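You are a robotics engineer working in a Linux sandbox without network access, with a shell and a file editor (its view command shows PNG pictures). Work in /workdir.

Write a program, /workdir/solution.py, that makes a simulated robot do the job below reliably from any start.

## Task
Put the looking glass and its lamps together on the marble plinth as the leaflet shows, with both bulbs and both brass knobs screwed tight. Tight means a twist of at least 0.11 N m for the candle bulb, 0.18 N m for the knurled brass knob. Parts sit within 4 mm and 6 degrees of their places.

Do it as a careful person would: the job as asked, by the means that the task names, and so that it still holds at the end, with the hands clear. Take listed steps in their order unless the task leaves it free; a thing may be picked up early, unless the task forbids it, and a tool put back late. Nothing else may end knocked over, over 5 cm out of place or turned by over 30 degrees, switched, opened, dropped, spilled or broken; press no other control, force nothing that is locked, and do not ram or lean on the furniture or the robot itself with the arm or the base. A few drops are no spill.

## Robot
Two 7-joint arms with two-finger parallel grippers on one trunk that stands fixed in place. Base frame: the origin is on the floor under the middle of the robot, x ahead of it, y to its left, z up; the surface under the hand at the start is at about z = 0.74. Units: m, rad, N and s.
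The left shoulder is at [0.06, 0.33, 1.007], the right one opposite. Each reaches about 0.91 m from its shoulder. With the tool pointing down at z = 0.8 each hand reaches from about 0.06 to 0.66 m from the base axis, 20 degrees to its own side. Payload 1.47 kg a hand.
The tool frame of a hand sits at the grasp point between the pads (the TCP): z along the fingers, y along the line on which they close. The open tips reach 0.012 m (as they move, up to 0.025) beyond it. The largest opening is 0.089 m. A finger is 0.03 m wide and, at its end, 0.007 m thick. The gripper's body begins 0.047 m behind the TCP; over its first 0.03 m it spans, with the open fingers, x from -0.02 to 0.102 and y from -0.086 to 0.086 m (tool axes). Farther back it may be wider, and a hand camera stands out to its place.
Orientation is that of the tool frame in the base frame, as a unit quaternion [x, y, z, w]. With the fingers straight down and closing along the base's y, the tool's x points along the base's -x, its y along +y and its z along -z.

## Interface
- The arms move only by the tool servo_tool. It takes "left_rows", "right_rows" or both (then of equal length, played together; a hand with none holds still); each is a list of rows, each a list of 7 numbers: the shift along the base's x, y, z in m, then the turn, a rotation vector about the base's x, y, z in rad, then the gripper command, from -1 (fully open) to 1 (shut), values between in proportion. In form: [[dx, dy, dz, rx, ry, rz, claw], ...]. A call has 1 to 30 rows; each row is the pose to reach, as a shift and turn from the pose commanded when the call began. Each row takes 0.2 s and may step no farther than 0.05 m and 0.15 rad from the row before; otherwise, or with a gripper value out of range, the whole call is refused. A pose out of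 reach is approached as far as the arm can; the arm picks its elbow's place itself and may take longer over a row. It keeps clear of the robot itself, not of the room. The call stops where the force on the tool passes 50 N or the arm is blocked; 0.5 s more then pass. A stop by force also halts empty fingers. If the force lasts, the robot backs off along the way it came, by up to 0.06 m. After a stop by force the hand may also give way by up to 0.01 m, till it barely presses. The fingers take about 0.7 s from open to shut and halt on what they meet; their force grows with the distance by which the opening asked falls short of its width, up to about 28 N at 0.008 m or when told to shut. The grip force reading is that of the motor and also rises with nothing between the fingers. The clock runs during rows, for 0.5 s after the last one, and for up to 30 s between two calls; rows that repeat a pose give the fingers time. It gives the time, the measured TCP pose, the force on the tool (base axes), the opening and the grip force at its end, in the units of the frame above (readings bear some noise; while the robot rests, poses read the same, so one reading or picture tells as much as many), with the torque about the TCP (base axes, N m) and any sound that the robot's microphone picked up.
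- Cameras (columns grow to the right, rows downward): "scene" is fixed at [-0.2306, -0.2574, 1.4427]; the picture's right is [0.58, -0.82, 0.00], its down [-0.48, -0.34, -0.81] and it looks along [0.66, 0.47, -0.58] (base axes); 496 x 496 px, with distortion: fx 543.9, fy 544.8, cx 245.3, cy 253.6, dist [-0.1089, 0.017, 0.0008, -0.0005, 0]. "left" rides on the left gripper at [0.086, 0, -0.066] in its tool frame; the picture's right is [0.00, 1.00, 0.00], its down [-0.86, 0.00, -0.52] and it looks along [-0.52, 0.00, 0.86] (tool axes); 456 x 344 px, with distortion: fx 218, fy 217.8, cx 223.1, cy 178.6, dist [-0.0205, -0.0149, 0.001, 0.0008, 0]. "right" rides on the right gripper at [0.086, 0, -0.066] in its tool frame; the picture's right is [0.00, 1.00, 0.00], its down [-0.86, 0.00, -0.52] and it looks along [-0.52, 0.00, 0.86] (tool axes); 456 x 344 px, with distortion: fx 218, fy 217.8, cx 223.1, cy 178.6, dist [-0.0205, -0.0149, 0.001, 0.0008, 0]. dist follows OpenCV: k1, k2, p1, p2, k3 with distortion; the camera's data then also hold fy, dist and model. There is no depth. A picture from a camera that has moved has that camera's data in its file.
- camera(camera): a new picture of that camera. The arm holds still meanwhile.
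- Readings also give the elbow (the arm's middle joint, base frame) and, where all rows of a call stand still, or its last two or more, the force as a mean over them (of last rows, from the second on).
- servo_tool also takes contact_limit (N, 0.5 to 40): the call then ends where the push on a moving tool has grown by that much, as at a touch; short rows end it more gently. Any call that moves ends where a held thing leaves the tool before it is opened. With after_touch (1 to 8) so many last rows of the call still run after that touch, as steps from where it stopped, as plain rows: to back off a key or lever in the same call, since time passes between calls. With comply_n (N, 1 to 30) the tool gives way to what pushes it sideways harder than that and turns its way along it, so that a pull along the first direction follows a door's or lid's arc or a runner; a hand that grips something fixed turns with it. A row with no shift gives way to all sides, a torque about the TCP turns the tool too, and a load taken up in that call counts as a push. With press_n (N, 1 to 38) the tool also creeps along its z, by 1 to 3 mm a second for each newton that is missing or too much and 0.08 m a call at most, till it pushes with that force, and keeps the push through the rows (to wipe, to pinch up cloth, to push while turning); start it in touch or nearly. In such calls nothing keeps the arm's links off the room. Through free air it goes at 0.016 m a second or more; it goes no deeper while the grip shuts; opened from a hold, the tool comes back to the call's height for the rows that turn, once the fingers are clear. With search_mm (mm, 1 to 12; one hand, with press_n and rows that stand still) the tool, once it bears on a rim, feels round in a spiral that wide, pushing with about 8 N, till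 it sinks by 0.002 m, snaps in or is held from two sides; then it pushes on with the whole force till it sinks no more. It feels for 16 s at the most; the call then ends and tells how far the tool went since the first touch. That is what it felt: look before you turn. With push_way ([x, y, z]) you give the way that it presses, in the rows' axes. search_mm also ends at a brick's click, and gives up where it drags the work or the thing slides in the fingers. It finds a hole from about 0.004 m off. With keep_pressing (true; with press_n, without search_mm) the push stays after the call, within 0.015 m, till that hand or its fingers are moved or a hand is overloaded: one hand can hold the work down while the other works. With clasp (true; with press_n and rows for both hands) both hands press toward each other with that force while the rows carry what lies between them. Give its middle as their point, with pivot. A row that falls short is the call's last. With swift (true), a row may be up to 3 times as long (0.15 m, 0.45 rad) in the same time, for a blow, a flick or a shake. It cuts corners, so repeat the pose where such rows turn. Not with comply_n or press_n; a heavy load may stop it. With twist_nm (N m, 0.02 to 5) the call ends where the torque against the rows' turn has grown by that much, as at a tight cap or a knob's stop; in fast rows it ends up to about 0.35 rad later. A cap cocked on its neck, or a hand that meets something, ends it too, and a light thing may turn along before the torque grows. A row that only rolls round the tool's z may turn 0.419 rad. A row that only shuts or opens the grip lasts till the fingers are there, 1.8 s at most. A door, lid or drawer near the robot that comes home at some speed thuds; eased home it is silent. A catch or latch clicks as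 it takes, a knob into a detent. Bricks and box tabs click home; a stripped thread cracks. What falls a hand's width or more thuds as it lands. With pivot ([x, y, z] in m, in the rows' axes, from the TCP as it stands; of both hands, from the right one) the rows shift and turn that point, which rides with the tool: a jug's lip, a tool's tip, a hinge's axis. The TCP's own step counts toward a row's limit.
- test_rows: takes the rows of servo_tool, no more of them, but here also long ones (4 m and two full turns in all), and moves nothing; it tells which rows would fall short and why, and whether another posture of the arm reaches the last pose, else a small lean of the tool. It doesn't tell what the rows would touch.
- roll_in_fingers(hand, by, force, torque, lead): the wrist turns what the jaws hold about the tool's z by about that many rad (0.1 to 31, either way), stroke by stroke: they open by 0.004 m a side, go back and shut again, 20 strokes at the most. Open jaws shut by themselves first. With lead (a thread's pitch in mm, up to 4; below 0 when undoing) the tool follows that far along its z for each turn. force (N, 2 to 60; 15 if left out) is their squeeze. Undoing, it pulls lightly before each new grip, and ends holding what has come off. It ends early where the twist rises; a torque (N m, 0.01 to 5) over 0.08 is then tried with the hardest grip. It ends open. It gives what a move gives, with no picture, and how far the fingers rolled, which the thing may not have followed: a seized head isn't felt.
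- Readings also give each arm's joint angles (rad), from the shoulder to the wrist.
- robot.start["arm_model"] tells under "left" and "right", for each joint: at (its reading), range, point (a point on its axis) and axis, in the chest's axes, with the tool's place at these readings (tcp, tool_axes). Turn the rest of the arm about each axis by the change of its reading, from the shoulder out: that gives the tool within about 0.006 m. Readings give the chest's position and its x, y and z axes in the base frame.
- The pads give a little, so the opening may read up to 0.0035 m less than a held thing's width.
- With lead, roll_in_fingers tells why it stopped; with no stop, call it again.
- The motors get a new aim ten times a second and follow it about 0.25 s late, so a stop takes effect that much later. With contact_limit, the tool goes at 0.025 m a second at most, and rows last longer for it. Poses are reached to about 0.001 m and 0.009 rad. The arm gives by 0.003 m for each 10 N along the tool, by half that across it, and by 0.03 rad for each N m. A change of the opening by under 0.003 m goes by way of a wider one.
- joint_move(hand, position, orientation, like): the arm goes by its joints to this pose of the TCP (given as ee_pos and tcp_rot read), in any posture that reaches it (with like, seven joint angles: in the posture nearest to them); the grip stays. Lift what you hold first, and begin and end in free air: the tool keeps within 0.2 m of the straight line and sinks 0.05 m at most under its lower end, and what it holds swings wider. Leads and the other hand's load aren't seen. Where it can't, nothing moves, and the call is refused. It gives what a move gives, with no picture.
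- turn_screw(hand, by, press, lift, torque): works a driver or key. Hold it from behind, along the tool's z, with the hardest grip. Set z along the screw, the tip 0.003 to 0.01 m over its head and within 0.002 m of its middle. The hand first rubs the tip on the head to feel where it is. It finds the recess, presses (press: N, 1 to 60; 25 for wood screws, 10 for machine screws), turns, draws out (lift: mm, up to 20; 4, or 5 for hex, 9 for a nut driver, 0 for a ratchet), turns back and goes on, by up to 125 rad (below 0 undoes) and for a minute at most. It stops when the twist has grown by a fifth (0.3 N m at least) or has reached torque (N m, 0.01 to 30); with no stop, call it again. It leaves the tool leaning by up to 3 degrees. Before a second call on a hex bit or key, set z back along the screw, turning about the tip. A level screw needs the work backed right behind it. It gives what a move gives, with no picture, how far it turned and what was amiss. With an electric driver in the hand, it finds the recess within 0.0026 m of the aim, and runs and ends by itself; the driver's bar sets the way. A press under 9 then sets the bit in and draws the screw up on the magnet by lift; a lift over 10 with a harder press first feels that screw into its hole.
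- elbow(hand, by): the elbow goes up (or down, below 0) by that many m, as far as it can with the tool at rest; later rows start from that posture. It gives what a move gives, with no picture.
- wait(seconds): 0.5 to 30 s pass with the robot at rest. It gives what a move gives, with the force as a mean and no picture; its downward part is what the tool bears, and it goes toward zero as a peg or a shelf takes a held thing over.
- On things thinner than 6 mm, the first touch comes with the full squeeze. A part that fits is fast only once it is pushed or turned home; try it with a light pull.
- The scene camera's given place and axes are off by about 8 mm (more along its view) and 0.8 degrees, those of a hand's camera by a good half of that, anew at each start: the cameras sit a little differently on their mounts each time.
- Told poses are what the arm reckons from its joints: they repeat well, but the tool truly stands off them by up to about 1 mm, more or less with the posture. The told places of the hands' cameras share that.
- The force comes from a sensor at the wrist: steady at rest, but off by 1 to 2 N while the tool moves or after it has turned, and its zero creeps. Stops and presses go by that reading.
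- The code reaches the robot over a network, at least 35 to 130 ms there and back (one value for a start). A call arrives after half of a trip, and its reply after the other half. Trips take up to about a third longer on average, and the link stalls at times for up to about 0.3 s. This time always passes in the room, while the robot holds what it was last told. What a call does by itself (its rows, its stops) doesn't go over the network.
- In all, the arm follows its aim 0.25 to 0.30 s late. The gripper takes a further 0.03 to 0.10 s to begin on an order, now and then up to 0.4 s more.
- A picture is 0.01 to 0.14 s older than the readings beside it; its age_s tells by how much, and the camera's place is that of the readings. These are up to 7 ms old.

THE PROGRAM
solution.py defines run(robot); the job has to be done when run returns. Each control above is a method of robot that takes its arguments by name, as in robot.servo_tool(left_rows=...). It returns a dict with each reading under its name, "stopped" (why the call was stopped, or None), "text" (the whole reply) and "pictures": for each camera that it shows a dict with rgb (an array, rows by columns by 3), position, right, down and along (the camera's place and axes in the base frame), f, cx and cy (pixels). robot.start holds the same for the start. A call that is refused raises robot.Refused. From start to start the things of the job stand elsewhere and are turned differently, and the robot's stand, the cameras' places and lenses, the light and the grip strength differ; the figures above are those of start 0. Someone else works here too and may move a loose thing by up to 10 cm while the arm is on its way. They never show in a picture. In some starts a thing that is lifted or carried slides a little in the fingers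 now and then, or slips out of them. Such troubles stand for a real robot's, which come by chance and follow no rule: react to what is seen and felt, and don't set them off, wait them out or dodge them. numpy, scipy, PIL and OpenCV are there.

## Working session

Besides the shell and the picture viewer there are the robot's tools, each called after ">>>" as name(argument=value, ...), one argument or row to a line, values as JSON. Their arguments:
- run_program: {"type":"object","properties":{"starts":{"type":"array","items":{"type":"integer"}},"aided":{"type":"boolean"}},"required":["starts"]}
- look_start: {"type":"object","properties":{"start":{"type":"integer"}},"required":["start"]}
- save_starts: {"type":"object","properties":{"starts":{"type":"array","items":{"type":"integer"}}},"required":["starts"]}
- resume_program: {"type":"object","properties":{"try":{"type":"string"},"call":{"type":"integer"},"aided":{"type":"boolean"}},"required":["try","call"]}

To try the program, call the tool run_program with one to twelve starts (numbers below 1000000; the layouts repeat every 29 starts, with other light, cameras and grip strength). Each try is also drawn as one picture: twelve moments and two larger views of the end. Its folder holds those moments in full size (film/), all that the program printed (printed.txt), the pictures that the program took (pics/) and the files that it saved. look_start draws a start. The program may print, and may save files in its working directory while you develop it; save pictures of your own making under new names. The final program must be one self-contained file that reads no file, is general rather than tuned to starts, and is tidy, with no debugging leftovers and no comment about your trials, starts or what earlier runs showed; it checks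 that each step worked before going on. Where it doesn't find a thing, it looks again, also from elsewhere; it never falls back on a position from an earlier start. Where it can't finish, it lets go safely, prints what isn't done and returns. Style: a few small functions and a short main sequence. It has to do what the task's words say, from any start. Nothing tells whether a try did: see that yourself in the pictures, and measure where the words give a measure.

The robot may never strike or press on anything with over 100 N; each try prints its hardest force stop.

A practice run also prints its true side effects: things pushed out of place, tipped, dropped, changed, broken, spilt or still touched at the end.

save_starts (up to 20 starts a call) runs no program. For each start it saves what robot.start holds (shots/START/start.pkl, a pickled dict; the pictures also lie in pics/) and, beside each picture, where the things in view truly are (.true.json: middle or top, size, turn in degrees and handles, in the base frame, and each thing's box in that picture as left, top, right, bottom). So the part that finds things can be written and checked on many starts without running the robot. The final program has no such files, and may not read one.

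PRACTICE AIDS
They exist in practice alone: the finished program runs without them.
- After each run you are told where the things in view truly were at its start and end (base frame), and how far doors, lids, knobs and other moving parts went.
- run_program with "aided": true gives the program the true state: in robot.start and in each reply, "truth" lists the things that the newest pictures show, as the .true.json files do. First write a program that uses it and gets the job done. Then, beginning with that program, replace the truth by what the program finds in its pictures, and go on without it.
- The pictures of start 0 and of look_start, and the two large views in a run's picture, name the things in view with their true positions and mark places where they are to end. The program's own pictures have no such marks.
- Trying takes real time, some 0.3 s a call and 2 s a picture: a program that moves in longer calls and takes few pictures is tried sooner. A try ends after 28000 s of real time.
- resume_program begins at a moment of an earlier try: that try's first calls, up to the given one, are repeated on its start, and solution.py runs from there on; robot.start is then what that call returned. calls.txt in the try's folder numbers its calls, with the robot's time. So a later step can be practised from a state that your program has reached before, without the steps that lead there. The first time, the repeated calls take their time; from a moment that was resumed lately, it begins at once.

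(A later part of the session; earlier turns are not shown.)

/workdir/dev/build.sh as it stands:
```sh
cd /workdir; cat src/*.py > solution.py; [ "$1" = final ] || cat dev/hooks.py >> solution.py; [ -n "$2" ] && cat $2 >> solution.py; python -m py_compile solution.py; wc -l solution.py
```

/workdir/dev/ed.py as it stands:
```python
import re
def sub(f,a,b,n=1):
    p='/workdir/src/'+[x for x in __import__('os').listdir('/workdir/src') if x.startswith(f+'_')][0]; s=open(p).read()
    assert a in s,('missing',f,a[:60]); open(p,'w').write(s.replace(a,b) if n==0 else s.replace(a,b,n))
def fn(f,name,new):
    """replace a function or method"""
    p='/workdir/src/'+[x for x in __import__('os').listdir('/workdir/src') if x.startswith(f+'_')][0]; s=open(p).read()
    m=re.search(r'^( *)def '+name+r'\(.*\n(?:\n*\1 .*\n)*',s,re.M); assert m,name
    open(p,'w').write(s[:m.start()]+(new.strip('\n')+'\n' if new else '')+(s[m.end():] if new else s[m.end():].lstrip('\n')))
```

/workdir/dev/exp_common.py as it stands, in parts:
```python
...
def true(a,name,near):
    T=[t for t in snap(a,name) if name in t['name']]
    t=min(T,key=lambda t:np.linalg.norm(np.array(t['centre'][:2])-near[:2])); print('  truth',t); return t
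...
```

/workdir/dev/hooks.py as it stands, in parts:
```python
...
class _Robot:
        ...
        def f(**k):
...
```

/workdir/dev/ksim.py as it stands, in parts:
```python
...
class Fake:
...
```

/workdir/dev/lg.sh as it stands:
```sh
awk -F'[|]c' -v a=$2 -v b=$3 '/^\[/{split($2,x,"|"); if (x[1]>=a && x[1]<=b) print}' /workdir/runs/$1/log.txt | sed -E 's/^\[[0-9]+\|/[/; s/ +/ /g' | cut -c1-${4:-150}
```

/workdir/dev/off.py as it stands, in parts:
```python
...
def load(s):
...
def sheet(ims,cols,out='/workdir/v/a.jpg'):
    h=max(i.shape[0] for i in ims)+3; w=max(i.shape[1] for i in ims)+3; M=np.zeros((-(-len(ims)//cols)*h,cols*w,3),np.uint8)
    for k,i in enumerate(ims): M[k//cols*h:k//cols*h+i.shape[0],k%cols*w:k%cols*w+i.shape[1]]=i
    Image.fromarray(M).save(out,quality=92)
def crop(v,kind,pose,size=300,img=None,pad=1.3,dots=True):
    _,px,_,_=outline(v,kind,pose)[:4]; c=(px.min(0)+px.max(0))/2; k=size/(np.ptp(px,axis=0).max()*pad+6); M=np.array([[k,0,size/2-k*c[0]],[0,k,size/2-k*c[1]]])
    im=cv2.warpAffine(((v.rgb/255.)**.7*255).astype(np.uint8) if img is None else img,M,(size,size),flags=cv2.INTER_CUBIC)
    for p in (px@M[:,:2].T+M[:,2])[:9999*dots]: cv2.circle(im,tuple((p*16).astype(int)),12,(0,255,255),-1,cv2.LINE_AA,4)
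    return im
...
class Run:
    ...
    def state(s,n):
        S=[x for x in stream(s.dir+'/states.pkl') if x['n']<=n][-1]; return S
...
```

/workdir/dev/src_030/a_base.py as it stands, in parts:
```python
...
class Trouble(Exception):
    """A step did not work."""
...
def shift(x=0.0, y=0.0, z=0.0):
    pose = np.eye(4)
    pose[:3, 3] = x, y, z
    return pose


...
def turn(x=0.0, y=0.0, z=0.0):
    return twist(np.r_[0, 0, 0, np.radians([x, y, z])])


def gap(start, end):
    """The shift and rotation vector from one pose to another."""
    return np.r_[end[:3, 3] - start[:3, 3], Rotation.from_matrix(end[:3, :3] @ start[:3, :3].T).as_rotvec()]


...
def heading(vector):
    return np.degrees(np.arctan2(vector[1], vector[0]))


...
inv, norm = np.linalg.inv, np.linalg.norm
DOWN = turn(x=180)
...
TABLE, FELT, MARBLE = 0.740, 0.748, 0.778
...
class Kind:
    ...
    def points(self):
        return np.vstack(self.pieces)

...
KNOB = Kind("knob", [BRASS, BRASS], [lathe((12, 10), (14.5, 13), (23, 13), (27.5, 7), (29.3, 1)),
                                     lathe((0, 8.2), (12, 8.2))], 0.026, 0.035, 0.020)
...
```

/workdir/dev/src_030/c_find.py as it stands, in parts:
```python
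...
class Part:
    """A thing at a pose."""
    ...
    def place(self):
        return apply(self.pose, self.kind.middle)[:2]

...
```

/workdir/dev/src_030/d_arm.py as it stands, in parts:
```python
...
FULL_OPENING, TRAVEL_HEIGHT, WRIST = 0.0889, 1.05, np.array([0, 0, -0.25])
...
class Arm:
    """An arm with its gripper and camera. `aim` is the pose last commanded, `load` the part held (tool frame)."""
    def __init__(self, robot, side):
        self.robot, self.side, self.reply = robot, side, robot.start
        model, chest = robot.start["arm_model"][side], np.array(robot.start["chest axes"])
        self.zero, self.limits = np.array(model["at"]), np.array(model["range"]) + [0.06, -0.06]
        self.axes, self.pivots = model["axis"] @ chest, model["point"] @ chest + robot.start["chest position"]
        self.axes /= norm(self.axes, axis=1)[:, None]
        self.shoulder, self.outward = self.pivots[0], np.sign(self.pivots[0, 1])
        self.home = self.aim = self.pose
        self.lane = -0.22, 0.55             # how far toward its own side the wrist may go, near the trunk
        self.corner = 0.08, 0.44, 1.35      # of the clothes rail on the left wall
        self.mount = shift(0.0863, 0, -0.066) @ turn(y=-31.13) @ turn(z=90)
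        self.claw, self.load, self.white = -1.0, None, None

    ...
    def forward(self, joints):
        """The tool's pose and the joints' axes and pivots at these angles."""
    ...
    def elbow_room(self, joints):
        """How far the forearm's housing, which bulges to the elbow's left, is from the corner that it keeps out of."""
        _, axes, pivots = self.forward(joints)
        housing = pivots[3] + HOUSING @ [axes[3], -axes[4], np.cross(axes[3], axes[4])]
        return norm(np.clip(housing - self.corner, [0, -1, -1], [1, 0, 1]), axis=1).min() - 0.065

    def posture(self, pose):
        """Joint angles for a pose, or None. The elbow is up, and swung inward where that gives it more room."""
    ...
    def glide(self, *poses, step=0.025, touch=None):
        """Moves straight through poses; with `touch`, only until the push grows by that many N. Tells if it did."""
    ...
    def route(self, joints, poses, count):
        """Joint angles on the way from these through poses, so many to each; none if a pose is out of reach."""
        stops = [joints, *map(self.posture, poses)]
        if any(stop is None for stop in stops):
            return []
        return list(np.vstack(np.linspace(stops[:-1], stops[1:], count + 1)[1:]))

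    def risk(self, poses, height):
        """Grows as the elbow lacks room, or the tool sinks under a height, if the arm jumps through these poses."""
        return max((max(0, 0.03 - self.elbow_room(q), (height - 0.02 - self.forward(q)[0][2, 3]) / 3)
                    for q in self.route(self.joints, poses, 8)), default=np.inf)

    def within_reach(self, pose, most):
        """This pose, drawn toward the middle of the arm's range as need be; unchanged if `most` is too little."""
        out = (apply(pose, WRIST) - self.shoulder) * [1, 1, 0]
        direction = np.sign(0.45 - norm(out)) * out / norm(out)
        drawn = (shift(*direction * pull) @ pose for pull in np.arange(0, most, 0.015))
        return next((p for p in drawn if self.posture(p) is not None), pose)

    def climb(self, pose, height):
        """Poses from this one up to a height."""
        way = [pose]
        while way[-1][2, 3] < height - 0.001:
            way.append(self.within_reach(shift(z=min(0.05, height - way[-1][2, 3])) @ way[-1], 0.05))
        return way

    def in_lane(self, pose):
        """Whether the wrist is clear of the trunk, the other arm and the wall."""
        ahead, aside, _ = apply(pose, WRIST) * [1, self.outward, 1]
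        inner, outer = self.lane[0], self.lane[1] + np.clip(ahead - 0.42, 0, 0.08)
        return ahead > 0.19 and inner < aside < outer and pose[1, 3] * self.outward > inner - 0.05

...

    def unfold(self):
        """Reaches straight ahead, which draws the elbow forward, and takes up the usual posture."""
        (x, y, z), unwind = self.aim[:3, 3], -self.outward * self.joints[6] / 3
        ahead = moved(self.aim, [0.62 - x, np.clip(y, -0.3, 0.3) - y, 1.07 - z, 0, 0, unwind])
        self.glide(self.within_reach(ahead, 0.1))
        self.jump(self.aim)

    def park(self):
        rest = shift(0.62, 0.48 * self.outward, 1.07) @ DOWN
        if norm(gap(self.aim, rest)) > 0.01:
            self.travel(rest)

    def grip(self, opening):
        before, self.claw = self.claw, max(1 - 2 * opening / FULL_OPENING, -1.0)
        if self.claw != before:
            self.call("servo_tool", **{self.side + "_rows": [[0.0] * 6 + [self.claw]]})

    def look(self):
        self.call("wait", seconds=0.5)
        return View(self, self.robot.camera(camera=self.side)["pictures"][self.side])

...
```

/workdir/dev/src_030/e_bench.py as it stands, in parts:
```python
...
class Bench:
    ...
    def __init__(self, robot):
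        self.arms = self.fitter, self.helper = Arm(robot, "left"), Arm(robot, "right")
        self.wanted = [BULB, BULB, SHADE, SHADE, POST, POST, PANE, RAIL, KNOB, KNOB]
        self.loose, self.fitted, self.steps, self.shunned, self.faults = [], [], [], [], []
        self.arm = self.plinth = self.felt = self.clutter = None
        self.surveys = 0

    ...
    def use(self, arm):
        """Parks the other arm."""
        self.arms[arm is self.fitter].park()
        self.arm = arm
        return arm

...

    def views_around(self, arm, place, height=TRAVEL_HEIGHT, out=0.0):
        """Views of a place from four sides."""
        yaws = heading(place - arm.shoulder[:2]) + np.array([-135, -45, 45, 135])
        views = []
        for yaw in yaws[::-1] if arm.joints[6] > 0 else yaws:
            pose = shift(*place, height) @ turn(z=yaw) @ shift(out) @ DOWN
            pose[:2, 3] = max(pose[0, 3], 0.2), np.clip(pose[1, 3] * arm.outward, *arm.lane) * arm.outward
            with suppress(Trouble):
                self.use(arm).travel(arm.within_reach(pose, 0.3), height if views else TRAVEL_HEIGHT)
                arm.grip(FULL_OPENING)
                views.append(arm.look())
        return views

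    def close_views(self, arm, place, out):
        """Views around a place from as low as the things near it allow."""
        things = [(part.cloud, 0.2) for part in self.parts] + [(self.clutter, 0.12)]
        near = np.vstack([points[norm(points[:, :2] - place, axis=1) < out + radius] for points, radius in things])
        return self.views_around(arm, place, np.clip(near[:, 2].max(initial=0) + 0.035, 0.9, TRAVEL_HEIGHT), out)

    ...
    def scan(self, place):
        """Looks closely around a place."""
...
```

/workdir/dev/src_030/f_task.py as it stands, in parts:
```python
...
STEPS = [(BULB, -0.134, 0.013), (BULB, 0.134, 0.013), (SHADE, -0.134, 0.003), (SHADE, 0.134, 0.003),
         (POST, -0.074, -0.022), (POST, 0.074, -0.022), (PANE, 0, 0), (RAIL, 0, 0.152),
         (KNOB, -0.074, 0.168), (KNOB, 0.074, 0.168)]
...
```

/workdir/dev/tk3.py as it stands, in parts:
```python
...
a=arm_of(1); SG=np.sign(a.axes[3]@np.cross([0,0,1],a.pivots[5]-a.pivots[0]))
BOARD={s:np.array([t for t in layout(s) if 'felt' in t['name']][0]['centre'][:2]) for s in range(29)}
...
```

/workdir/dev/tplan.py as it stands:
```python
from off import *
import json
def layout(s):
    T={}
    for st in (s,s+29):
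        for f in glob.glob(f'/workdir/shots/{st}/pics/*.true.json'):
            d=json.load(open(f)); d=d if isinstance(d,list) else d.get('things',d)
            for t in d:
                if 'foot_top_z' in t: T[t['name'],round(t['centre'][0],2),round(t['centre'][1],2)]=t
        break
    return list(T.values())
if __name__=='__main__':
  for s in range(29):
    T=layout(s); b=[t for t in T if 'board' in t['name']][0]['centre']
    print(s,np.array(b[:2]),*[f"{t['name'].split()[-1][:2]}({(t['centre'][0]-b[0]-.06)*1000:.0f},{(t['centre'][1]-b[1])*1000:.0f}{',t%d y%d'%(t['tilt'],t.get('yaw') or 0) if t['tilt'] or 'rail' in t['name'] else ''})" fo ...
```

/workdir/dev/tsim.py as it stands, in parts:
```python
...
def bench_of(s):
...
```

View /workdir/runs/030_start90/film.png

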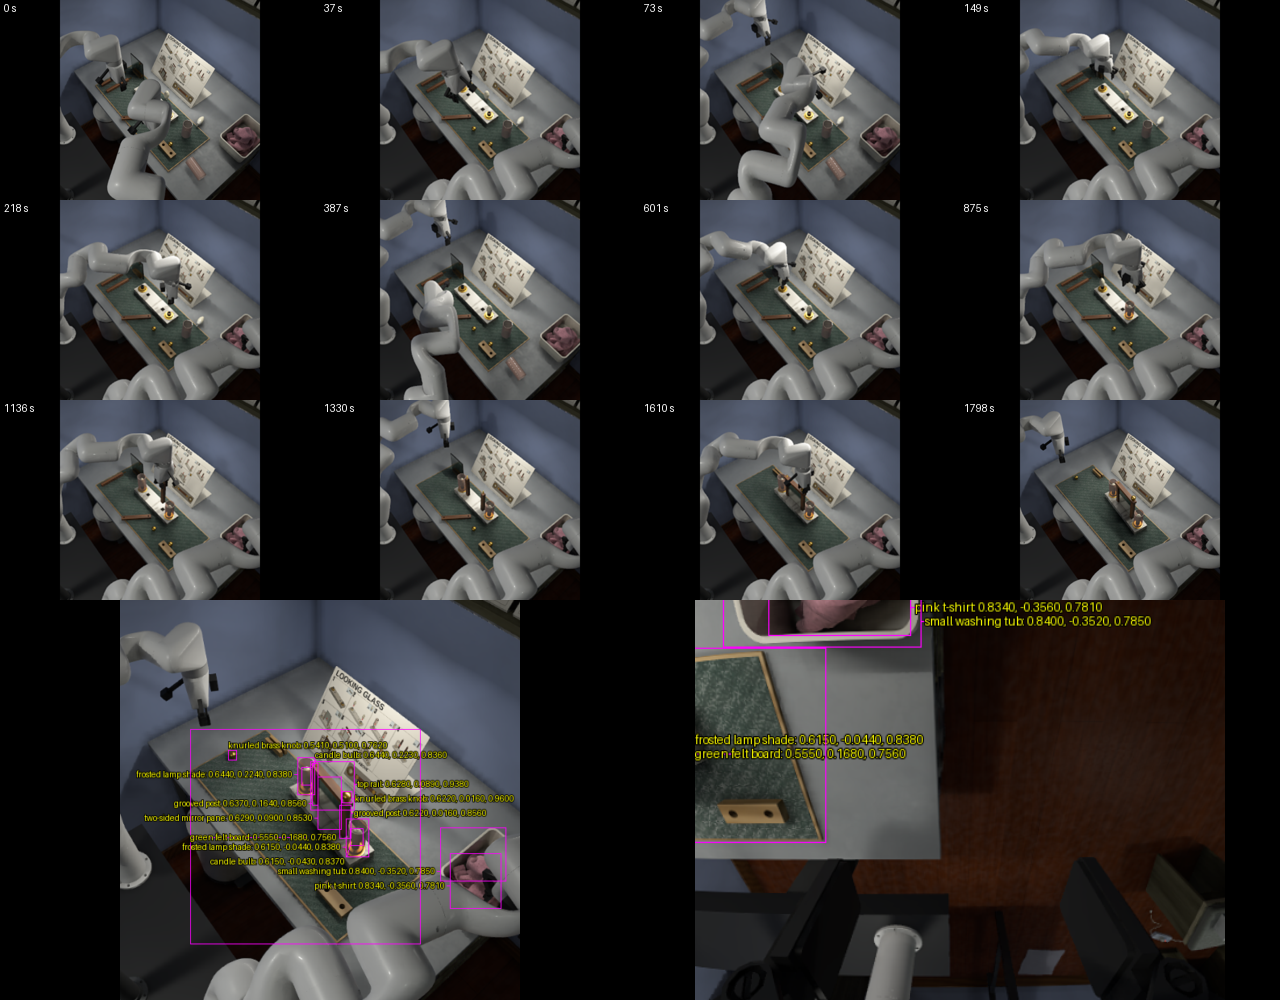

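```bash
cd /workdir; cat dev/ksim.py | cut -c1-300
```

```text
# kinematic simulation of the whole job with mocked vision; reports clearances
import off,tsim,tk3,io,contextlib,traceback
from off import *
from tk import servo
PAR=np.array([-0.4723, 0.3237, 0.0747, 0.0642, 0.0631, 0.0364])
class Fake:
    class Refused(Exception): pass
    def __init__(s,st): s.st=st; s.start=pickle.load(open(f'/workdir/shots/{st}/start.pkl','rb')); s.R={k:v for k,v in s.start.items() if k!='pictures'}; s.worst={}; s.calls=0; s.out=[]
    def note(s,key,v,q):
        if v<s.worst.get(key,(9,))[0]: s.worst[key]=v,'/'.join(f.name for f in traceback.extract_stack() if f.filename=='src' and f.name not in('run','call','travel','move','take','close_views'))+':'+s.kind,q[:6].round(2)
    def put(s,h,q):
        arm=s.b.arms[h=='right']; T,_,pv=arm.forward(q); s.R[h+'_ee_pos']=T[:3,3]; s.R[h+'_tcp_rot']=Rotation.from_matrix(T[:3,:3]).as_quat(); s.R[h+'_joint angles']=q
        if h=='left':
            c=tk3.clr(tk3.frame(q,s.st)[None],PAR)[0]
            if s.calls>2 or c<s.c0-0.002: s.note('rail',c,q); s.note('rail'+sys._getframe(1).f_code.co_name[0],c,q)
            s.note('wall',tk3.BOARD[s.st%29][1]+.63-max(pv[5][1]+.13,apply(T,hand(.089).points)[:,1].max()),q)
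        s.note('limit',min((q-arm.limits[:,0]).min(),(arm.limits[:,1]-q).min())+.06,q); return T
    def reply(s): s.calls+=1; return dict(s.R,stopped=None)
    def wait(s,**k): return s.reply()
    def servo_tool(s,left_rows=None,right_rows=None,**k):
        h='left' if left_rows else 'right'; arm=s.b.arms[h=='right']; q=np.array(s.R[h+'_joint angles']); T=arm.forward(q)[0]; rows=left_rows or right_rows; last=np.zeros(6)
        for i,r in enumerate(rows):
            if i<len(rows)-1 and norm(r[:6]-last)<0.02: continue
            last=np.array(r[:6]); g=moved(T,last); q2=servo(arm,q,g); s.note('jerk',1-abs(q2-q).max(),q); q=q2; s.note('miss',-norm(gap(s.put(h,q),g)),q)
            if sys._getframe(3).f_code.co_name in('travel','approach') and 'contact_limit' not in k:
                O=np.vstack([p.cloud for p in s.b.loose+s.b.fitted]); O=apply(inv(g),O[O[:,2]>g[2,3]-.1]); s.note('graze',off.hand(round(arm.opening,3)).distance(O[norm(O,axis=1)<.3]).min(initial=1),q)
        s.R[h+'_gripper_width']=s.width if rows[-1][6]==1 else (1-rows[-1][6])/2*FULL_OPENING; return s.reply()
    def joint_move(s,hand,position,orientation,like):
        q=np.array(s.R[hand+'_joint angles']); arm=s.b.arms[hand=='right']; O=np.vstack([p.cloud for p in s.b.loose+s.b.fitted]+[s.b.clutter]); tree=KDTree(O[O[:,2]>.8])
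        P=np.r_[off.hand(.06).points,arm.load.cloud[::5] if arm.load else np.zeros((0,3))]
        for t in np.linspace(0,1,int(abs(like-q).max()/.12)+2)[1:]:
            T=s.put(hand,q+(like-q)*t); s.note('things',tree.query(apply(T,P))[0].min(),q)
        return s.reply()
def sim(st,seed=None):
    F=Fake(st); b=F.b=tsim.bench_of(st%29); b.arms=b.fitter,b.helper=Arm(F,'left'),Arm(F,'right'); F.kind=''; F.c0=tk3.clr(tk3.frame(b.fitter.joints,st)[None],PAR)[0]; rng=np.random.default_rng(seed)
    if seed is not None:
        for p in b.loose:
            for _ in range(20*(rng.random()<.4 and p.kind is not PANE)):
                P=moved(p.pose,[*turn(z=rng.uniform(0,360))[:2,0]*rng.uniform(.04,.1),0,0,0,0]); P=shift(*p.place)@turn(z=rng.uniform(-25,25))@shift(*-p.place)@P; c=apply(P,p.kind.cloud)
                if KDTree(np.vstack([o.cloud for o in b.loose+b.fitted if o is not p]+[b.clutter])[:,:2]).query(c[:,:2])[0].min()>.02 and distance(b.felt,c).max()<0.01: p.pose=P; break
    def explore():
        [a.unfold() for a in b.arms]
        b.views_of_table(b.fitter); b.views_around(b.fitter,b.plinth[:2,3]); aside,*ends=apply(b.plinth,np.array([[-0.03,-0.12,0],[0,-0.1,0],[0,0.1,0]]))[:,:2]
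        b.views_of_table(b.helper); b.views_around(b.helper,aside); b.fitter.lane=-0.22,b.plinth[1,3]+.39; b.fitter.corner=b.plinth[:3,3]+[-.53,.32,.574]; [b.close_views(b.fitter,e,0) for e in ends]
    b.explore=explore; b.notice=lambda *a:None
    def plan_(bench,room,part,goal):
        F.width,F.kind=part.kind.width,part.kind.name; r=plan(bench,room,part,goal); c=room.crowding(r[1].grasp,part.kind.width+SLACK)
        F.out.append(('c' if goal is None else '')+part.kind.name[:2]+r[0].side[0].upper()+('t' if lean(part.pose)<12 and lean(r[1].grasp@DOWN)>5 else '')+(f'({c:.0f})' if c>2.5 else '')+'.'*r[1].final); return r
    def screw(arm): arm.let_go(); return True
    def lower_(arm,pose,start,*a,**k): arm.bring(pose); return 0
    vars(off).update(votes=lambda *a:(),Bench=lambda r:b,plan=plan_,best_part=lambda *a:Part(a[2],a[5][0]),likeness=lambda *a:1,fit=lambda v,k,p,*a:p,face_groove=lambda *a:None,screw_in=screw,lower=lower_); Arm.look=lambda s:None
    with contextlib.redirect_stdout(io.StringIO()) as o: off.run(F)
    LIM=dict(rail=-1,rails=.022,railj=.022,wall=.02,limit=0.0,jerk=.45,miss=-.002,things=.012,graze=.005)
    print(st,f'calls {F.calls} rail {F.worst.get("rail",[0])[0]*1000:.0f}',*[x for x in F.out if len(x)!=4 or x[-1]!='.'],*[l for l in o.getvalue().split('\n') if l and 'together' not in l][:3])
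    for k,(v,w,q) in F.worst.items():
        if v<LIM[k]: print(f'    {k} {v:.3f} {w} {q}')
    sys.stdout.flush()
if __name__=='__main__':
    for st in eval(sys.argv[1]): sim(st,int(sys.argv[2])+st if len(sys.argv)>2 else None)
```

```bash
cd /workdir/dev && export OMP_NUM_THREADS=1 && python - <<'E'
from ed import *
sub('d','''                self.aim = self.pose
                raise Trouble(stopped)
        return False''','''                self.aim = self.pose
                if "blocked" in stopped and not touch:
                    self.glide(way[first], touch=10)
                raise Trouble(stopped)
        return False''')
fn('d','reaches','''
    def can_descend(self, pose):
        """Whether the arm can come straight down to a pose and back off again in one posture."""
        joints = self.posture(pose)
        above, behind = self.climb(shift(z=0.06) @ pose, 1.11), self.climb(pose @ shift(z=-0.04), TRAVEL_HEIGHT)
        way = self.route(joints, above + behind[::-1], 2)
        return bool(way) and all(self.elbow_room(q) > 0.03 and abs(q[5]) > 0.12 and abs(q[6]) < 2.7 for q in way)

    def reaches(self, pose, obstacles):
        """Whether the hand can work at a pose, with the forearm clear of obstacles."""
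        joints = self.posture(pose) if self.in_lane(pose) else None
        if joints is None:
            return False
        forearm = np.linspace(*self.forward(joints)[2][[5, 3]], 9)
        return forearm[0, 2] > TABLE + 0.09 and obstacles.query(forearm)[0].min() > 0.075 and self.can_descend(pose)
''')
sub('d','''    def unfold(self):''','''    def hop(self, pose):
        """Goes to a pose without rising if the hand stays near it all the way; else travels there."""
        strays = [norm(gap(pose, self.forward(q)[0])[:3]) for q in self.route(self.joints, [pose], 8)]
        direct = self.risk([pose], pose[2, 3]) == 0 and max(strays) < 0.1
        (self.jump if direct else self.travel)(pose)

    def unfold(self):''')
fn('e','views_around','''
    def views_around(self, arm, place, height=TRAVEL_HEIGHT, out=0.0):
        """Views of a place from four sides: from a height where the arm gets down to it, else from high up."""
        yaws = heading(place - arm.shoulder[:2]) + np.array([-135, -45, 45, 135])
        views = []
        for yaw in yaws[::-1] if arm.joints[6] > 0 else yaws:
            x, y = place + out * turn(z=yaw)[:2, 0]
            over = shift(max(x, 0.2), np.clip(y * arm.outward, *arm.lane) * arm.outward) @ turn(z=yaw) @ DOWN
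            low, high = (arm.within_reach(shift(z=z) @ over, 0.3) for z in (height, TRAVEL_HEIGHT))
            pose = low if norm(low[:2, 3] - place) < out + 0.05 and arm.can_descend(low) else high
            with suppress(Trouble):
                (arm.hop if views else self.use(arm).travel)(pose)
                arm.grip(FULL_OPENING)
                views.append(arm.look())
        return views
''')
E
sh build.sh; cat > fz.py <<'E'
# fuzz: scan every place with the whole glass built
from ksim import *
def fuzz(st,step):
    F=Fake(st); b=F.b=tsim.bench_of(st%29); b.arms=b.fitter,b.helper=Arm(F,'left'),Arm(F,'right'); F.kind=''; F.c0=1; F.width=.02
    [a.unfold() for a in b.arms]; b.fitter.lane=-0.22,b.plinth[1,3]+.39; b.fitter.corner=b.plinth[:3,3]+[-.53,.32,.574]
    b.loose=[]; b.fitted+=[Part(k,b.plinth@shift(0,a,h)@turn(z=90-90*np.sign(a))) for k,a,h in STEPS]
    b.notice=lambda *a:None; off.votes=lambda *a:(); Arm.look=lambda s:s.aim
    LIM=dict(rail=-1,rails=.015,railj=.015,wall=.01,limit=0.0,jerk=.45,miss=-.002,things=.012,graze=.005); rng=np.random.default_rng(st)
    print(st,b.plinth[:2,3].round(3))
    for x in np.arange(-.3,.21,step):
        row=''
        for y in np.arange(.48,-.6,-step):
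            p=b.plinth[:2,3]+[x,y]+rng.uniform(-.02,.02,2); F.worst={}
            try: V=b.scan(p); b.arm.park(); row+=f'{len(V)}{sum(v[2,3]<1.049 for v in V)} '
            except Trouble as e: row+='TT '
            for k,(v,w,q) in F.worst.items():
                if v<LIM[k]: print(f'    {p.round(2)} {k} {v:.3f} {w} {q}')
        print(f'{x:5.2f}',row,flush=True)
if __name__=='__main__':
    for st in eval(sys.argv[1]): fuzz(st,float(sys.argv[2]))
E
python - <<'E'
import tk3
d={}
for s in range(29): d.setdefault(tuple(tk3.BOARD[s][:2]),[]).append(s)
print(d)
E
(time python fz.py "[3]" 0.07 > /tmp/k1 2>&1) 2>/tmp/t1 & python fz.py "[10]" 0.07 > /tmp/k2 2>&1; wait; cut -c1-150 /tmp/k1 /tmp/k2; head -2 /tmp/t1
```

```text
1310 solution.py
{(np.float64(0.405), np.float64(0.218)): [0, 6, 9], (np.float64(0.455), np.float64(0.118)): [1, 2, 4, 8, 12, 16, 20, 21, 22, 24, 25], (np.float64(0.555), np.float64(0.168)): [3, 13], (np.float64(0.455), np.float64(0.168)): [5, 11, 15], (np.float64(0.405), np.float64(0.118)): [7, 10, 27], (np.float64(0.505), np.float64(0.168)): [14], (np.float64(0.505), np.float64(0.218)): [17], (np.float64(0.405), np.float64(0.168)): [18, 19, 23, 26], (np.float64(0.555), np.float64(0.218)): [28]}
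3 [0.615 0.168]
-0.30 44 44 44 44 44 44 43 43 43 43 44 44 44 44 44 44 
-0.23 40 43 44 44 44 44 43 44 43 44 44 44 44 44 44 44 
-0.16 41 41 42 44 44 44 44 43 44 44 44 44 44 44 44 44 
-0.09 43 43 44 44 44 44 44 44 44 44 44 44 44 44 44 44 
-0.02 42 44 44 44 44 44 44 44 42 42 42 44 44 44 44 44 
 0.05 42 44 42 44 42 44 42 42 42 40 40 42 44 44 44 44 
 0.12 40 41 42 40 40 42 40 40 40 40 40 40 42 42 42 42 
 0.19 40 40 40 40 40 40 40 40 40 40 40 40 40 40 40 40 
10 [0.465 0.118]
-0.30 44 44 44 44 44 43 42 43 44 44 44 44 44 43 44 44 
-0.23 42 44 44 43 43 43 43 44 44 44 44 44 44 44 44 44 
-0.16 42 44 44 44 44 43 44 44 44 44 44 44 44 44 44 44 
-0.09 42 44 44 43 43 43 44 44 44 44 44 44 44 44 44 44 
-0.02 44 44 44 44 43 44 44 44 44 44 44 44 44 44 44 44 
 0.05 44 44 44 44 44 44 44 44 44 44 44 44 44 44 44 44 
 0.12 40 44 44 44 44 44 44 44 44 42 44 44 44 44 44 44 
 0.19 42 44 44 44 44 42 42 42 40 40 40 42 42 44 44 44 

real	1m19.417s
```

```bash
cd /workdir/dev && export OMP_NUM_THREADS=1 && python - <<'E'
from ed import *
sub('e','pose = low if norm(low[:2, 3] - place) < out + 0.05 and arm.can_descend(low) else high','pose = low if self.clear_height(low[:2, 3], 0) <= height and arm.can_descend(low) else high')
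fn('e','close_views','''
    def close_views(self, arm, place, out):
        return self.views_around(arm, place, self.clear_height(place, out), out)
''')
sub('e','''    def views_around(''','''    def clear_height(self, place, out):
        """How low the hand may move within a distance of a place."""
        things = [(part.cloud, 0.2) for part in self.parts] + [(self.clutter, 0.12)]
        near = np.vstack([points[norm(points[:, :2] - place, axis=1) < out + radius] for points, radius in things])
        return np.clip(near[:, 2].max(initial=0) + 0.035, 0.9, TRAVEL_HEIGHT)

    def views_around(''')
sub('e','''        self.arm = self.plinth = self.felt = self.clutter = None
        self.surveys = 0''','''        self.arm = self.plinth = self.felt = None
        self.clutter, self.surveys = np.empty((0, 3)), 0''')
E
sh build.sh; (python fz.py "[3,0,1,28]" 0.07 > /tmp/k1 2>&1) & python fz.py "[13,14,18,5]" 0.07 > /tmp/k2 2>&1; wait; head -9 /tmp/k1; cat /tmp/k1 /tmp/k2 | grep -E "^[0-9]|^    |TT| [0-3][0-9] " | cut -c1-150
```

```text
1313 solution.py
3 [0.615 0.168]
-0.30 44 44 44 44 44 44 43 43 43 43 44 44 44 44 44 44 
-0.23 43 43 44 44 44 44 43 44 43 44 44 44 44 44 44 44 
-0.16 42 41 42 44 44 44 44 43 44 44 44 44 44 44 44 44 
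-0.09 43 43 44 44 44 44 44 44 44 44 44 44 44 44 44 44 
-0.02 44 44 44 44 44 44 44 44 42 42 42 44 44 44 44 44 
 0.05 44 44 42 44 42 44 42 42 42 40 40 42 44 44 44 44 
 0.12 41 41 42 40 40 42 40 40 40 40 40 40 42 42 42 42 
 0.19 40 40 40 40 40 40 40 40 40 40 40 40 40 40 40 40 
3 [0.615 0.168]
0 [0.465 0.218]
1 [0.515 0.118]
    [0.21 0.19] railj 0.004 scan/views_around/hop/jump: [ 0.8  -0.87  0.08  2.45  0.08  1.56]
-0.30 44 44 44 44 44 44 31 32 44 44 44 44 44 44 44 44 
-0.23 44 44 44 44 44 44 32 44 44 44 44 44 44 44 44 44 
28 [0.615 0.218]
13 [0.615 0.168]
    [0.61 0.31] things 0.010 scan/views_around/hop/jump: [ 0.92  0.21 -0.89  1.75  0.17  1.27]
14 [0.565 0.168]
18 [0.465 0.168]
5 [0.515 0.168]
```

```bash
cd /workdir && sh dev/lg.sh 030_start112 505 760 150 | grep -E "knob|plan|TROUBLE|MOVE" | cut -c1-135 | head -50
```

```text
[c516|v104] == MOVE knob None real 1655 cpu 198
[c531|v108] found 0.68 knob@[0.6566 0.0815 0.7546] lean 180.0 ERR [ 0.6 -0.5 0.6] true tilt 180
[c531|v108] plan left pick [0.654 0.082] yaw 0 tilt 15 c 4.1 -> [0.37 0.46 0.777] lean 180 
[c539|v109] approach REPLAN knob@[0.6553 0.0802 0.7546] lean 180.0 ERR [-0.7 -1.8 0.6] true tilt 180 like [0.22, 0.6]
[c539|v109] plan left pick [0.653 0.079] yaw 30 tilt 15 c 5.3 -> [0.37 0.46 0.777] lean 180 HEMMED
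[c549|v111] approach knob@[0.6549 0.08 0.7546] lean 180.0 ERR [-1.1 -2. 0.6] true tilt 180 like [0.65, 0.64]
[c551|v111] TROUBLE the fingers missed the knob
[c566|v115] found 0.67 knob@[0.66 0.081 0.7546] lean 180.0 ERR [-0. -1. 0.6] true tilt 180
[c566|v115] plan left pick [0.657 0.081] yaw 180 tilt 15 c 7.0 -> [0.37 0.46 0.777] lean 180 
[c574|v116] approach REPLAN knob@[0.659 0.0799 0.7546] lean 180.0 ERR [-1. -2.1 0.6] true tilt 180 like [0.26, 0.73]
[c574|v116] plan left pick [0.656 0.08 ] yaw 0 tilt 15 c 6.9 -> [0.37 0.46 0.777] lean 180 HEMMED
[c584|v118] approach knob@[0.6584 0.0796 0.7546] lean 180.0 ERR [-1.6 -2.4 0.6] true tilt 180 like [0.65, 0.57]
[c586|v118] TROUBLE the fingers missed the knob
[c601|v122] found 0.67 knob@[0.663 0.0794 0.7546] lean 180.0 ERR [ 0. -0.6 0.6] true tilt 180
[c601|v122] plan left pick [0.663 0.079] yaw -150 tilt 0 c 6.5 -> [0.37 0.46 0.777] lean 180 
[c609|v123] approach REPLAN knob@[0.6629 0.0788 0.7546] lean 180.0 ERR [-0.1 -1.2 0.6] true tilt 180 like [0.4, 0.7]
[c609|v123] plan left pick [0.663 0.079] yaw -90 tilt 0 c 6.6 -> [0.37 0.46 0.777] lean 180 HEMMED
[c616|v124] TROUBLE the hand met something on its way to the knob
[c659|v136] found 0.56 knob@[0.6632 0.0803 0.7546] lean 180.0 ERR [0.2 0.3 0.7] true tilt 180
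[c659|v136] found 0.47 knob@[0.4186 0.2646 0.7627] lean 0.0 ERR [-0.4 -0.4 0.7] true tilt 0
[c673|v140] found 0.61 knob@[0.6631 0.0793 0.7546] lean 180.0 ERR [ 0.1 -0.7 0.6] true tilt 180
[c673|v140] plan left pick [0.663 0.079] yaw 90 tilt 0 c 7.1 -> [0.37 0.46 0.777] lean 180 
[c681|v141] approach REPLAN knob@[0.662 0.0782 0.7546] lean 180.0 ERR [-1. -1.8 0.6] true tilt 180 like [0.36, 0.66]
[c681|v141] plan left pick [0.662 0.078] yaw 30 tilt 0 c 7.1 -> [0.37 0.46 0.777] lean 180 HEMMED
[c688|v142] TROUBLE the hand met something on its way to the knob
[c703|v146] found 0.69 knob@[0.6629 0.0791 0.7546] lean 180.0 ERR [-0.1 -0.9 0.6] true tilt 180
[c703|v146] plan left pick [0.663 0.079] yaw -30 tilt 0 c 7.8 -> [0.37 0.46 0.777] lean 180 
[c711|v147] approach REPLAN knob@[0.662 0.0786 0.7546] lean 180.0 ERR [-1. -1.4 0.6] true tilt 180 like [0.31, 0.71]
[c711|v147] plan left pick [0.662 0.079] yaw 120 tilt 0 c 7.8 -> [0.37 0.46 0.777] lean 180 HEMMED
[c721|v149] approach knob@[0.662 0.0783 0.7546] lean 180.0 ERR [-1. -1.7 0.6] true tilt 180 like [0.69, 0.67]
[c731|v149] == MOVE pane [0.5143 0.1177 0.778 ] real 2018 cpu 245
[c747|v153] plan left pick [0.585 0.402] yaw 90 tilt 0 c 0.1 -> [0.514 0.118 0.778] lean 0 FINAL 
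```

```bash
cd /workdir && for c in 539 574 609 616 681 688 711; do sh dev/rw.sh 030_start112 $c $c 80; done; grep -n "def find_felt" -A16 src/c_find.py | cut -d- -f2-; grep -n "^CELL" src/*.py; cd dev; python - <<'E'
from off import *
import json
print([t for t in json.load(open('/workdir/shots/25/pics/000_scene.true.json')) if 'felt' in str(t)] if os.path.exists('/workdir/shots/25/pics/000_scene.true.json') else os.listdir('/workdir/shots/25'))
import tk3
for st in (90,97,112,96,109,111,116,113,115,119,129,139):
    R=Run(30,st); f=R.state(60)['felt']; B=tk3.BOARD[st%29]
    print(st,sorted((round(heading(n),1),round(-1000*(n[3]+n[:2]@B[:2]))) for n in f.tolist() for n in [np.array(n)]).__str__().replace('np.float64',''))
R=Run(30,112); P=shift(.656,.082,.74)
sheet([crop(R[n],KNOB,P,size=330,pad=4,dots=False) for n in (104,105,106,107)],4)
E
```

```text
539 servo left 1177.4 [0.6523 0.0798 0.7774] F [-0.4 0.1 -0.1] w 0.0324 0.1 q [0
574 servo left 1231.5 [0.6563 0.0791 0.7737] F [0.0 0.0 0.0] w 0.0324 0.1 q [0.4
609 servo left 1288.6 [0.663 0.0779 0.789] F [-1.1 0.5 0.2] w 0.0316 0.1 q [0.36
616 servo left 1303.2 [0.6628 0.0785 0.7929] F [-0.6 0.0 -0.3] w 0.0316 0.1 q [0
681 servo left 1396.0 [0.6626 0.0779 0.7863] F [0.0 -0.2 -0.4] w 0.0316 0.0 q [0
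688 servo left 1411.0 [0.6625 0.0786 0.8028] F [-0.1 0.0 -0.5] w 0.0316 0.0 q [0
711 servo left 1447.1 [0.6622 0.0776 0.7871] F [-1.1 0.4 0.6] w 0.0316 0.1 q [0.
42:def find_felt(grid, seen):
    """The side faces of the felt board."""
    green = ndimage.binary_closing(ndimage.binary_opening(share(seen, GREEN)[..., 0] > 0.5), iterations=5)
    patches = ndimage.label(green)[0]
    cells = grid[patches == np.bincount(patches[green]).argmax(), 0, :2]
    middle, (depth, width), yaw = cv2.minAreaRect(np.float32(cells))
    return faces_of(apply(shift(*middle) @ turn(z=yaw), box(500 * depth + 14, 500 * width + 14, 9000)))


def rests(kind, yaws):
    """The ways in which a thing may stand or lie, its middle over the origin."""
    ways = [turn(z=yaw) for yaw in ([0] if kind in ROUND else yaws)]
    if kind.waist:
        ways += [turn(z=yaw) @ turn(y=90) for yaw in yaws]
    if kind is KNOB:
        ways.append(DOWN)
    return [shift(*-apply(way, kind.middle)[:2], -apply(way, kind.points)[:, 2].min(initial=0)) @ way for way in ways]
src/c_find.py:5:CELL, LEVELS = 0.006, np.arange(0.008, 0.27, 0.008)Traceback (most recent call last):
  File "<stdin>", line 3, in <module>
NameError: name 'os' is not defined. Did you forget to import 'os'?
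```

View /workdir/v/a.jpg

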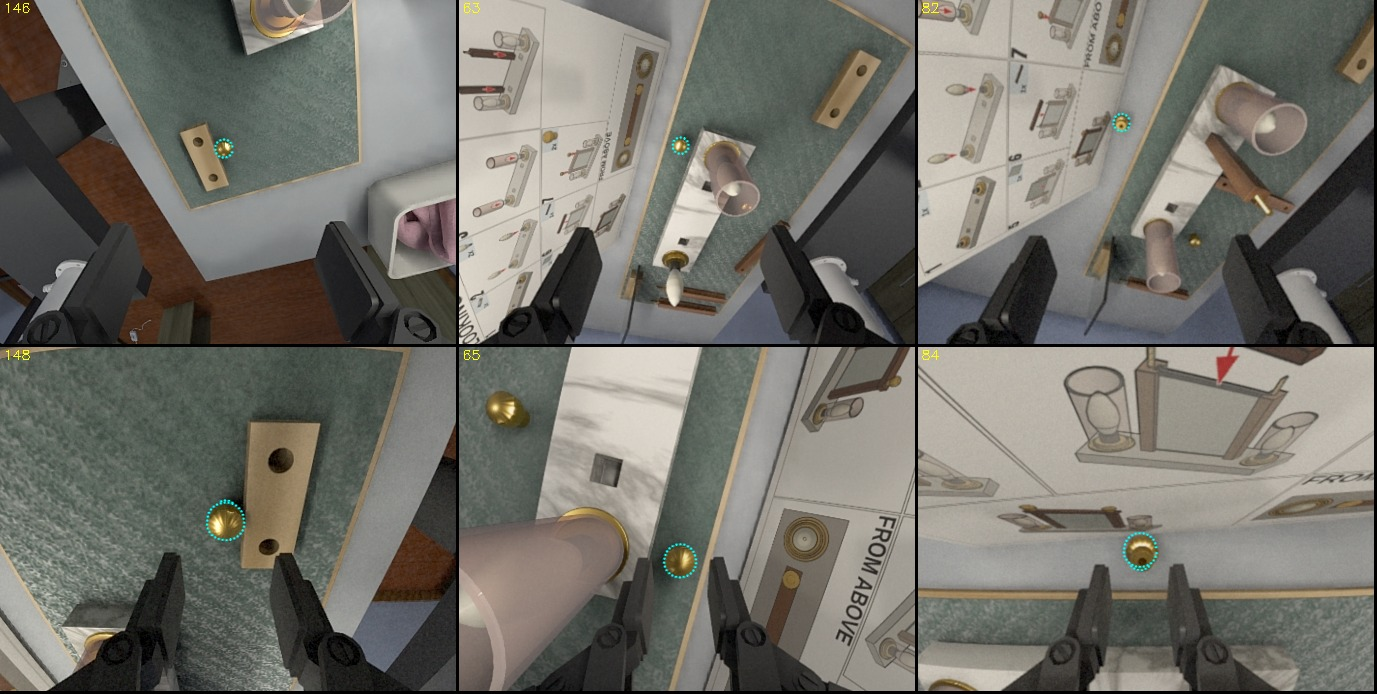

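```bash
cd /workdir/dev; python - <<'E'
from off import *
import tk3
R=Run(30,112); print([t for t in R.L[104]['truth'] if 'felt' in t['name'] or 'leaflet' in t['name']])
for st in (90,97,112,96,115):
    Q=Run(30,st); f=Q.state(60)['felt']; B=tk3.BOARD[st%29]
    print(st,sorted((round(float(heading(n)),1),round(-1000*(n[3]+n[:2]@B[:2]))) for n in f))
print([(d['n'],np.round(t['centre'],3).tolist(),t['yaw']) for d in R.L[100:152:4] for t in d['truth'] if 'leaflet' in t['name']])
c=R.state(108)['clutter']; c=c[(abs(c[:,1]-.08)<.03)&(c[:,0]>.62)]
print([(round(float(z),3),round(float(c[abs(c[:,2]-z)<.0041][:,0].min(initial=9)),3)) for z in np.arange(.748,1.0,.016)])
P=shift(.656,.082,.74)
sheet([crop(R[n],KNOB,P,size=330,pad=8,dots=False) for n in (104,105,106,107)],4)
E
```

```text
[{'name': 'looking glass leaflet', 'centre': [0.771, 0.02, 0.873], 'size': [0.42, 0.193, 0.265], 'yaw': -85.0, 'tilt': 0, 'foot_top_z': [0.74, 1.005]}, {'name': 'green felt board', 'centre': [0.455, 0.118, 0.756], 'size': [0.78, 0.32, 0.033], 'yaw': -90.0, 'tilt': 0, 'foot_top_z': [0.74, 0.773]}]
90 [(-90.0, 394), (0.0, 185), (-0.0, 9000), (0.0, 9000), (90.0, 390), (180.0, 161)]
97 [(-90.0, 392), (0.0, 161), (-0.0, 9000), (0.0, 9000), (90.0, 392), (180.0, 161)]
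112 [(-90.0, 392), (0.0, 159), (-0.0, 9000), (0.0, 9000), (90.0, 392), (180.0, 163)]
96 [(-90.0, 390), (0.0, 161), (-0.0, 9000), (0.0, 9000), (90.0, 394), (180.0, 161)]
115 [(-180.0, 161), (-180.0, 9000), (-180.0, 9000), (-90.0, 390), (-0.0, 161), (90.0, 394)]
[(104, [0.771, 0.02, 0.873], -85.0), (108, [0.771, 0.02, 0.873], -85.0), (112, [0.774, 0.019, 0.873], -86.0), (116, [0.776, 0.019, 0.873], -86.0), (120, [0.776, 0.019, 0.873], -86.0), (124, [0.78, 0.018, 0.873], -87.0), (128, [0.78, 0.018, 0.873], -87.0), (132, [0.78, 0.018, 0.873], -87.0), (136, [0.78, 0.018, 0.873], -87.0), (140, [0.78, 0.018, 0.873], -87.0), (144, [0.783, 0.018, 0.873], -87.0), (148, [0.787, 0.018, 0.873], -88.0)]
[(0.748, 0.678), (0.764, 0.678), (0.78, 0.678), (0.796, 0.678), (0.812, 0.678), (0.828, 0.678), (0.844, 0.678), (0.86, 0.678), (0.876, 0.678), (0.892, 0.678), (0.908, 0.678), (0.924, 0.678), (0.94, 0.678), (0.956, 0.678), (0.972, 0.678), (0.988, 0.678)]
```

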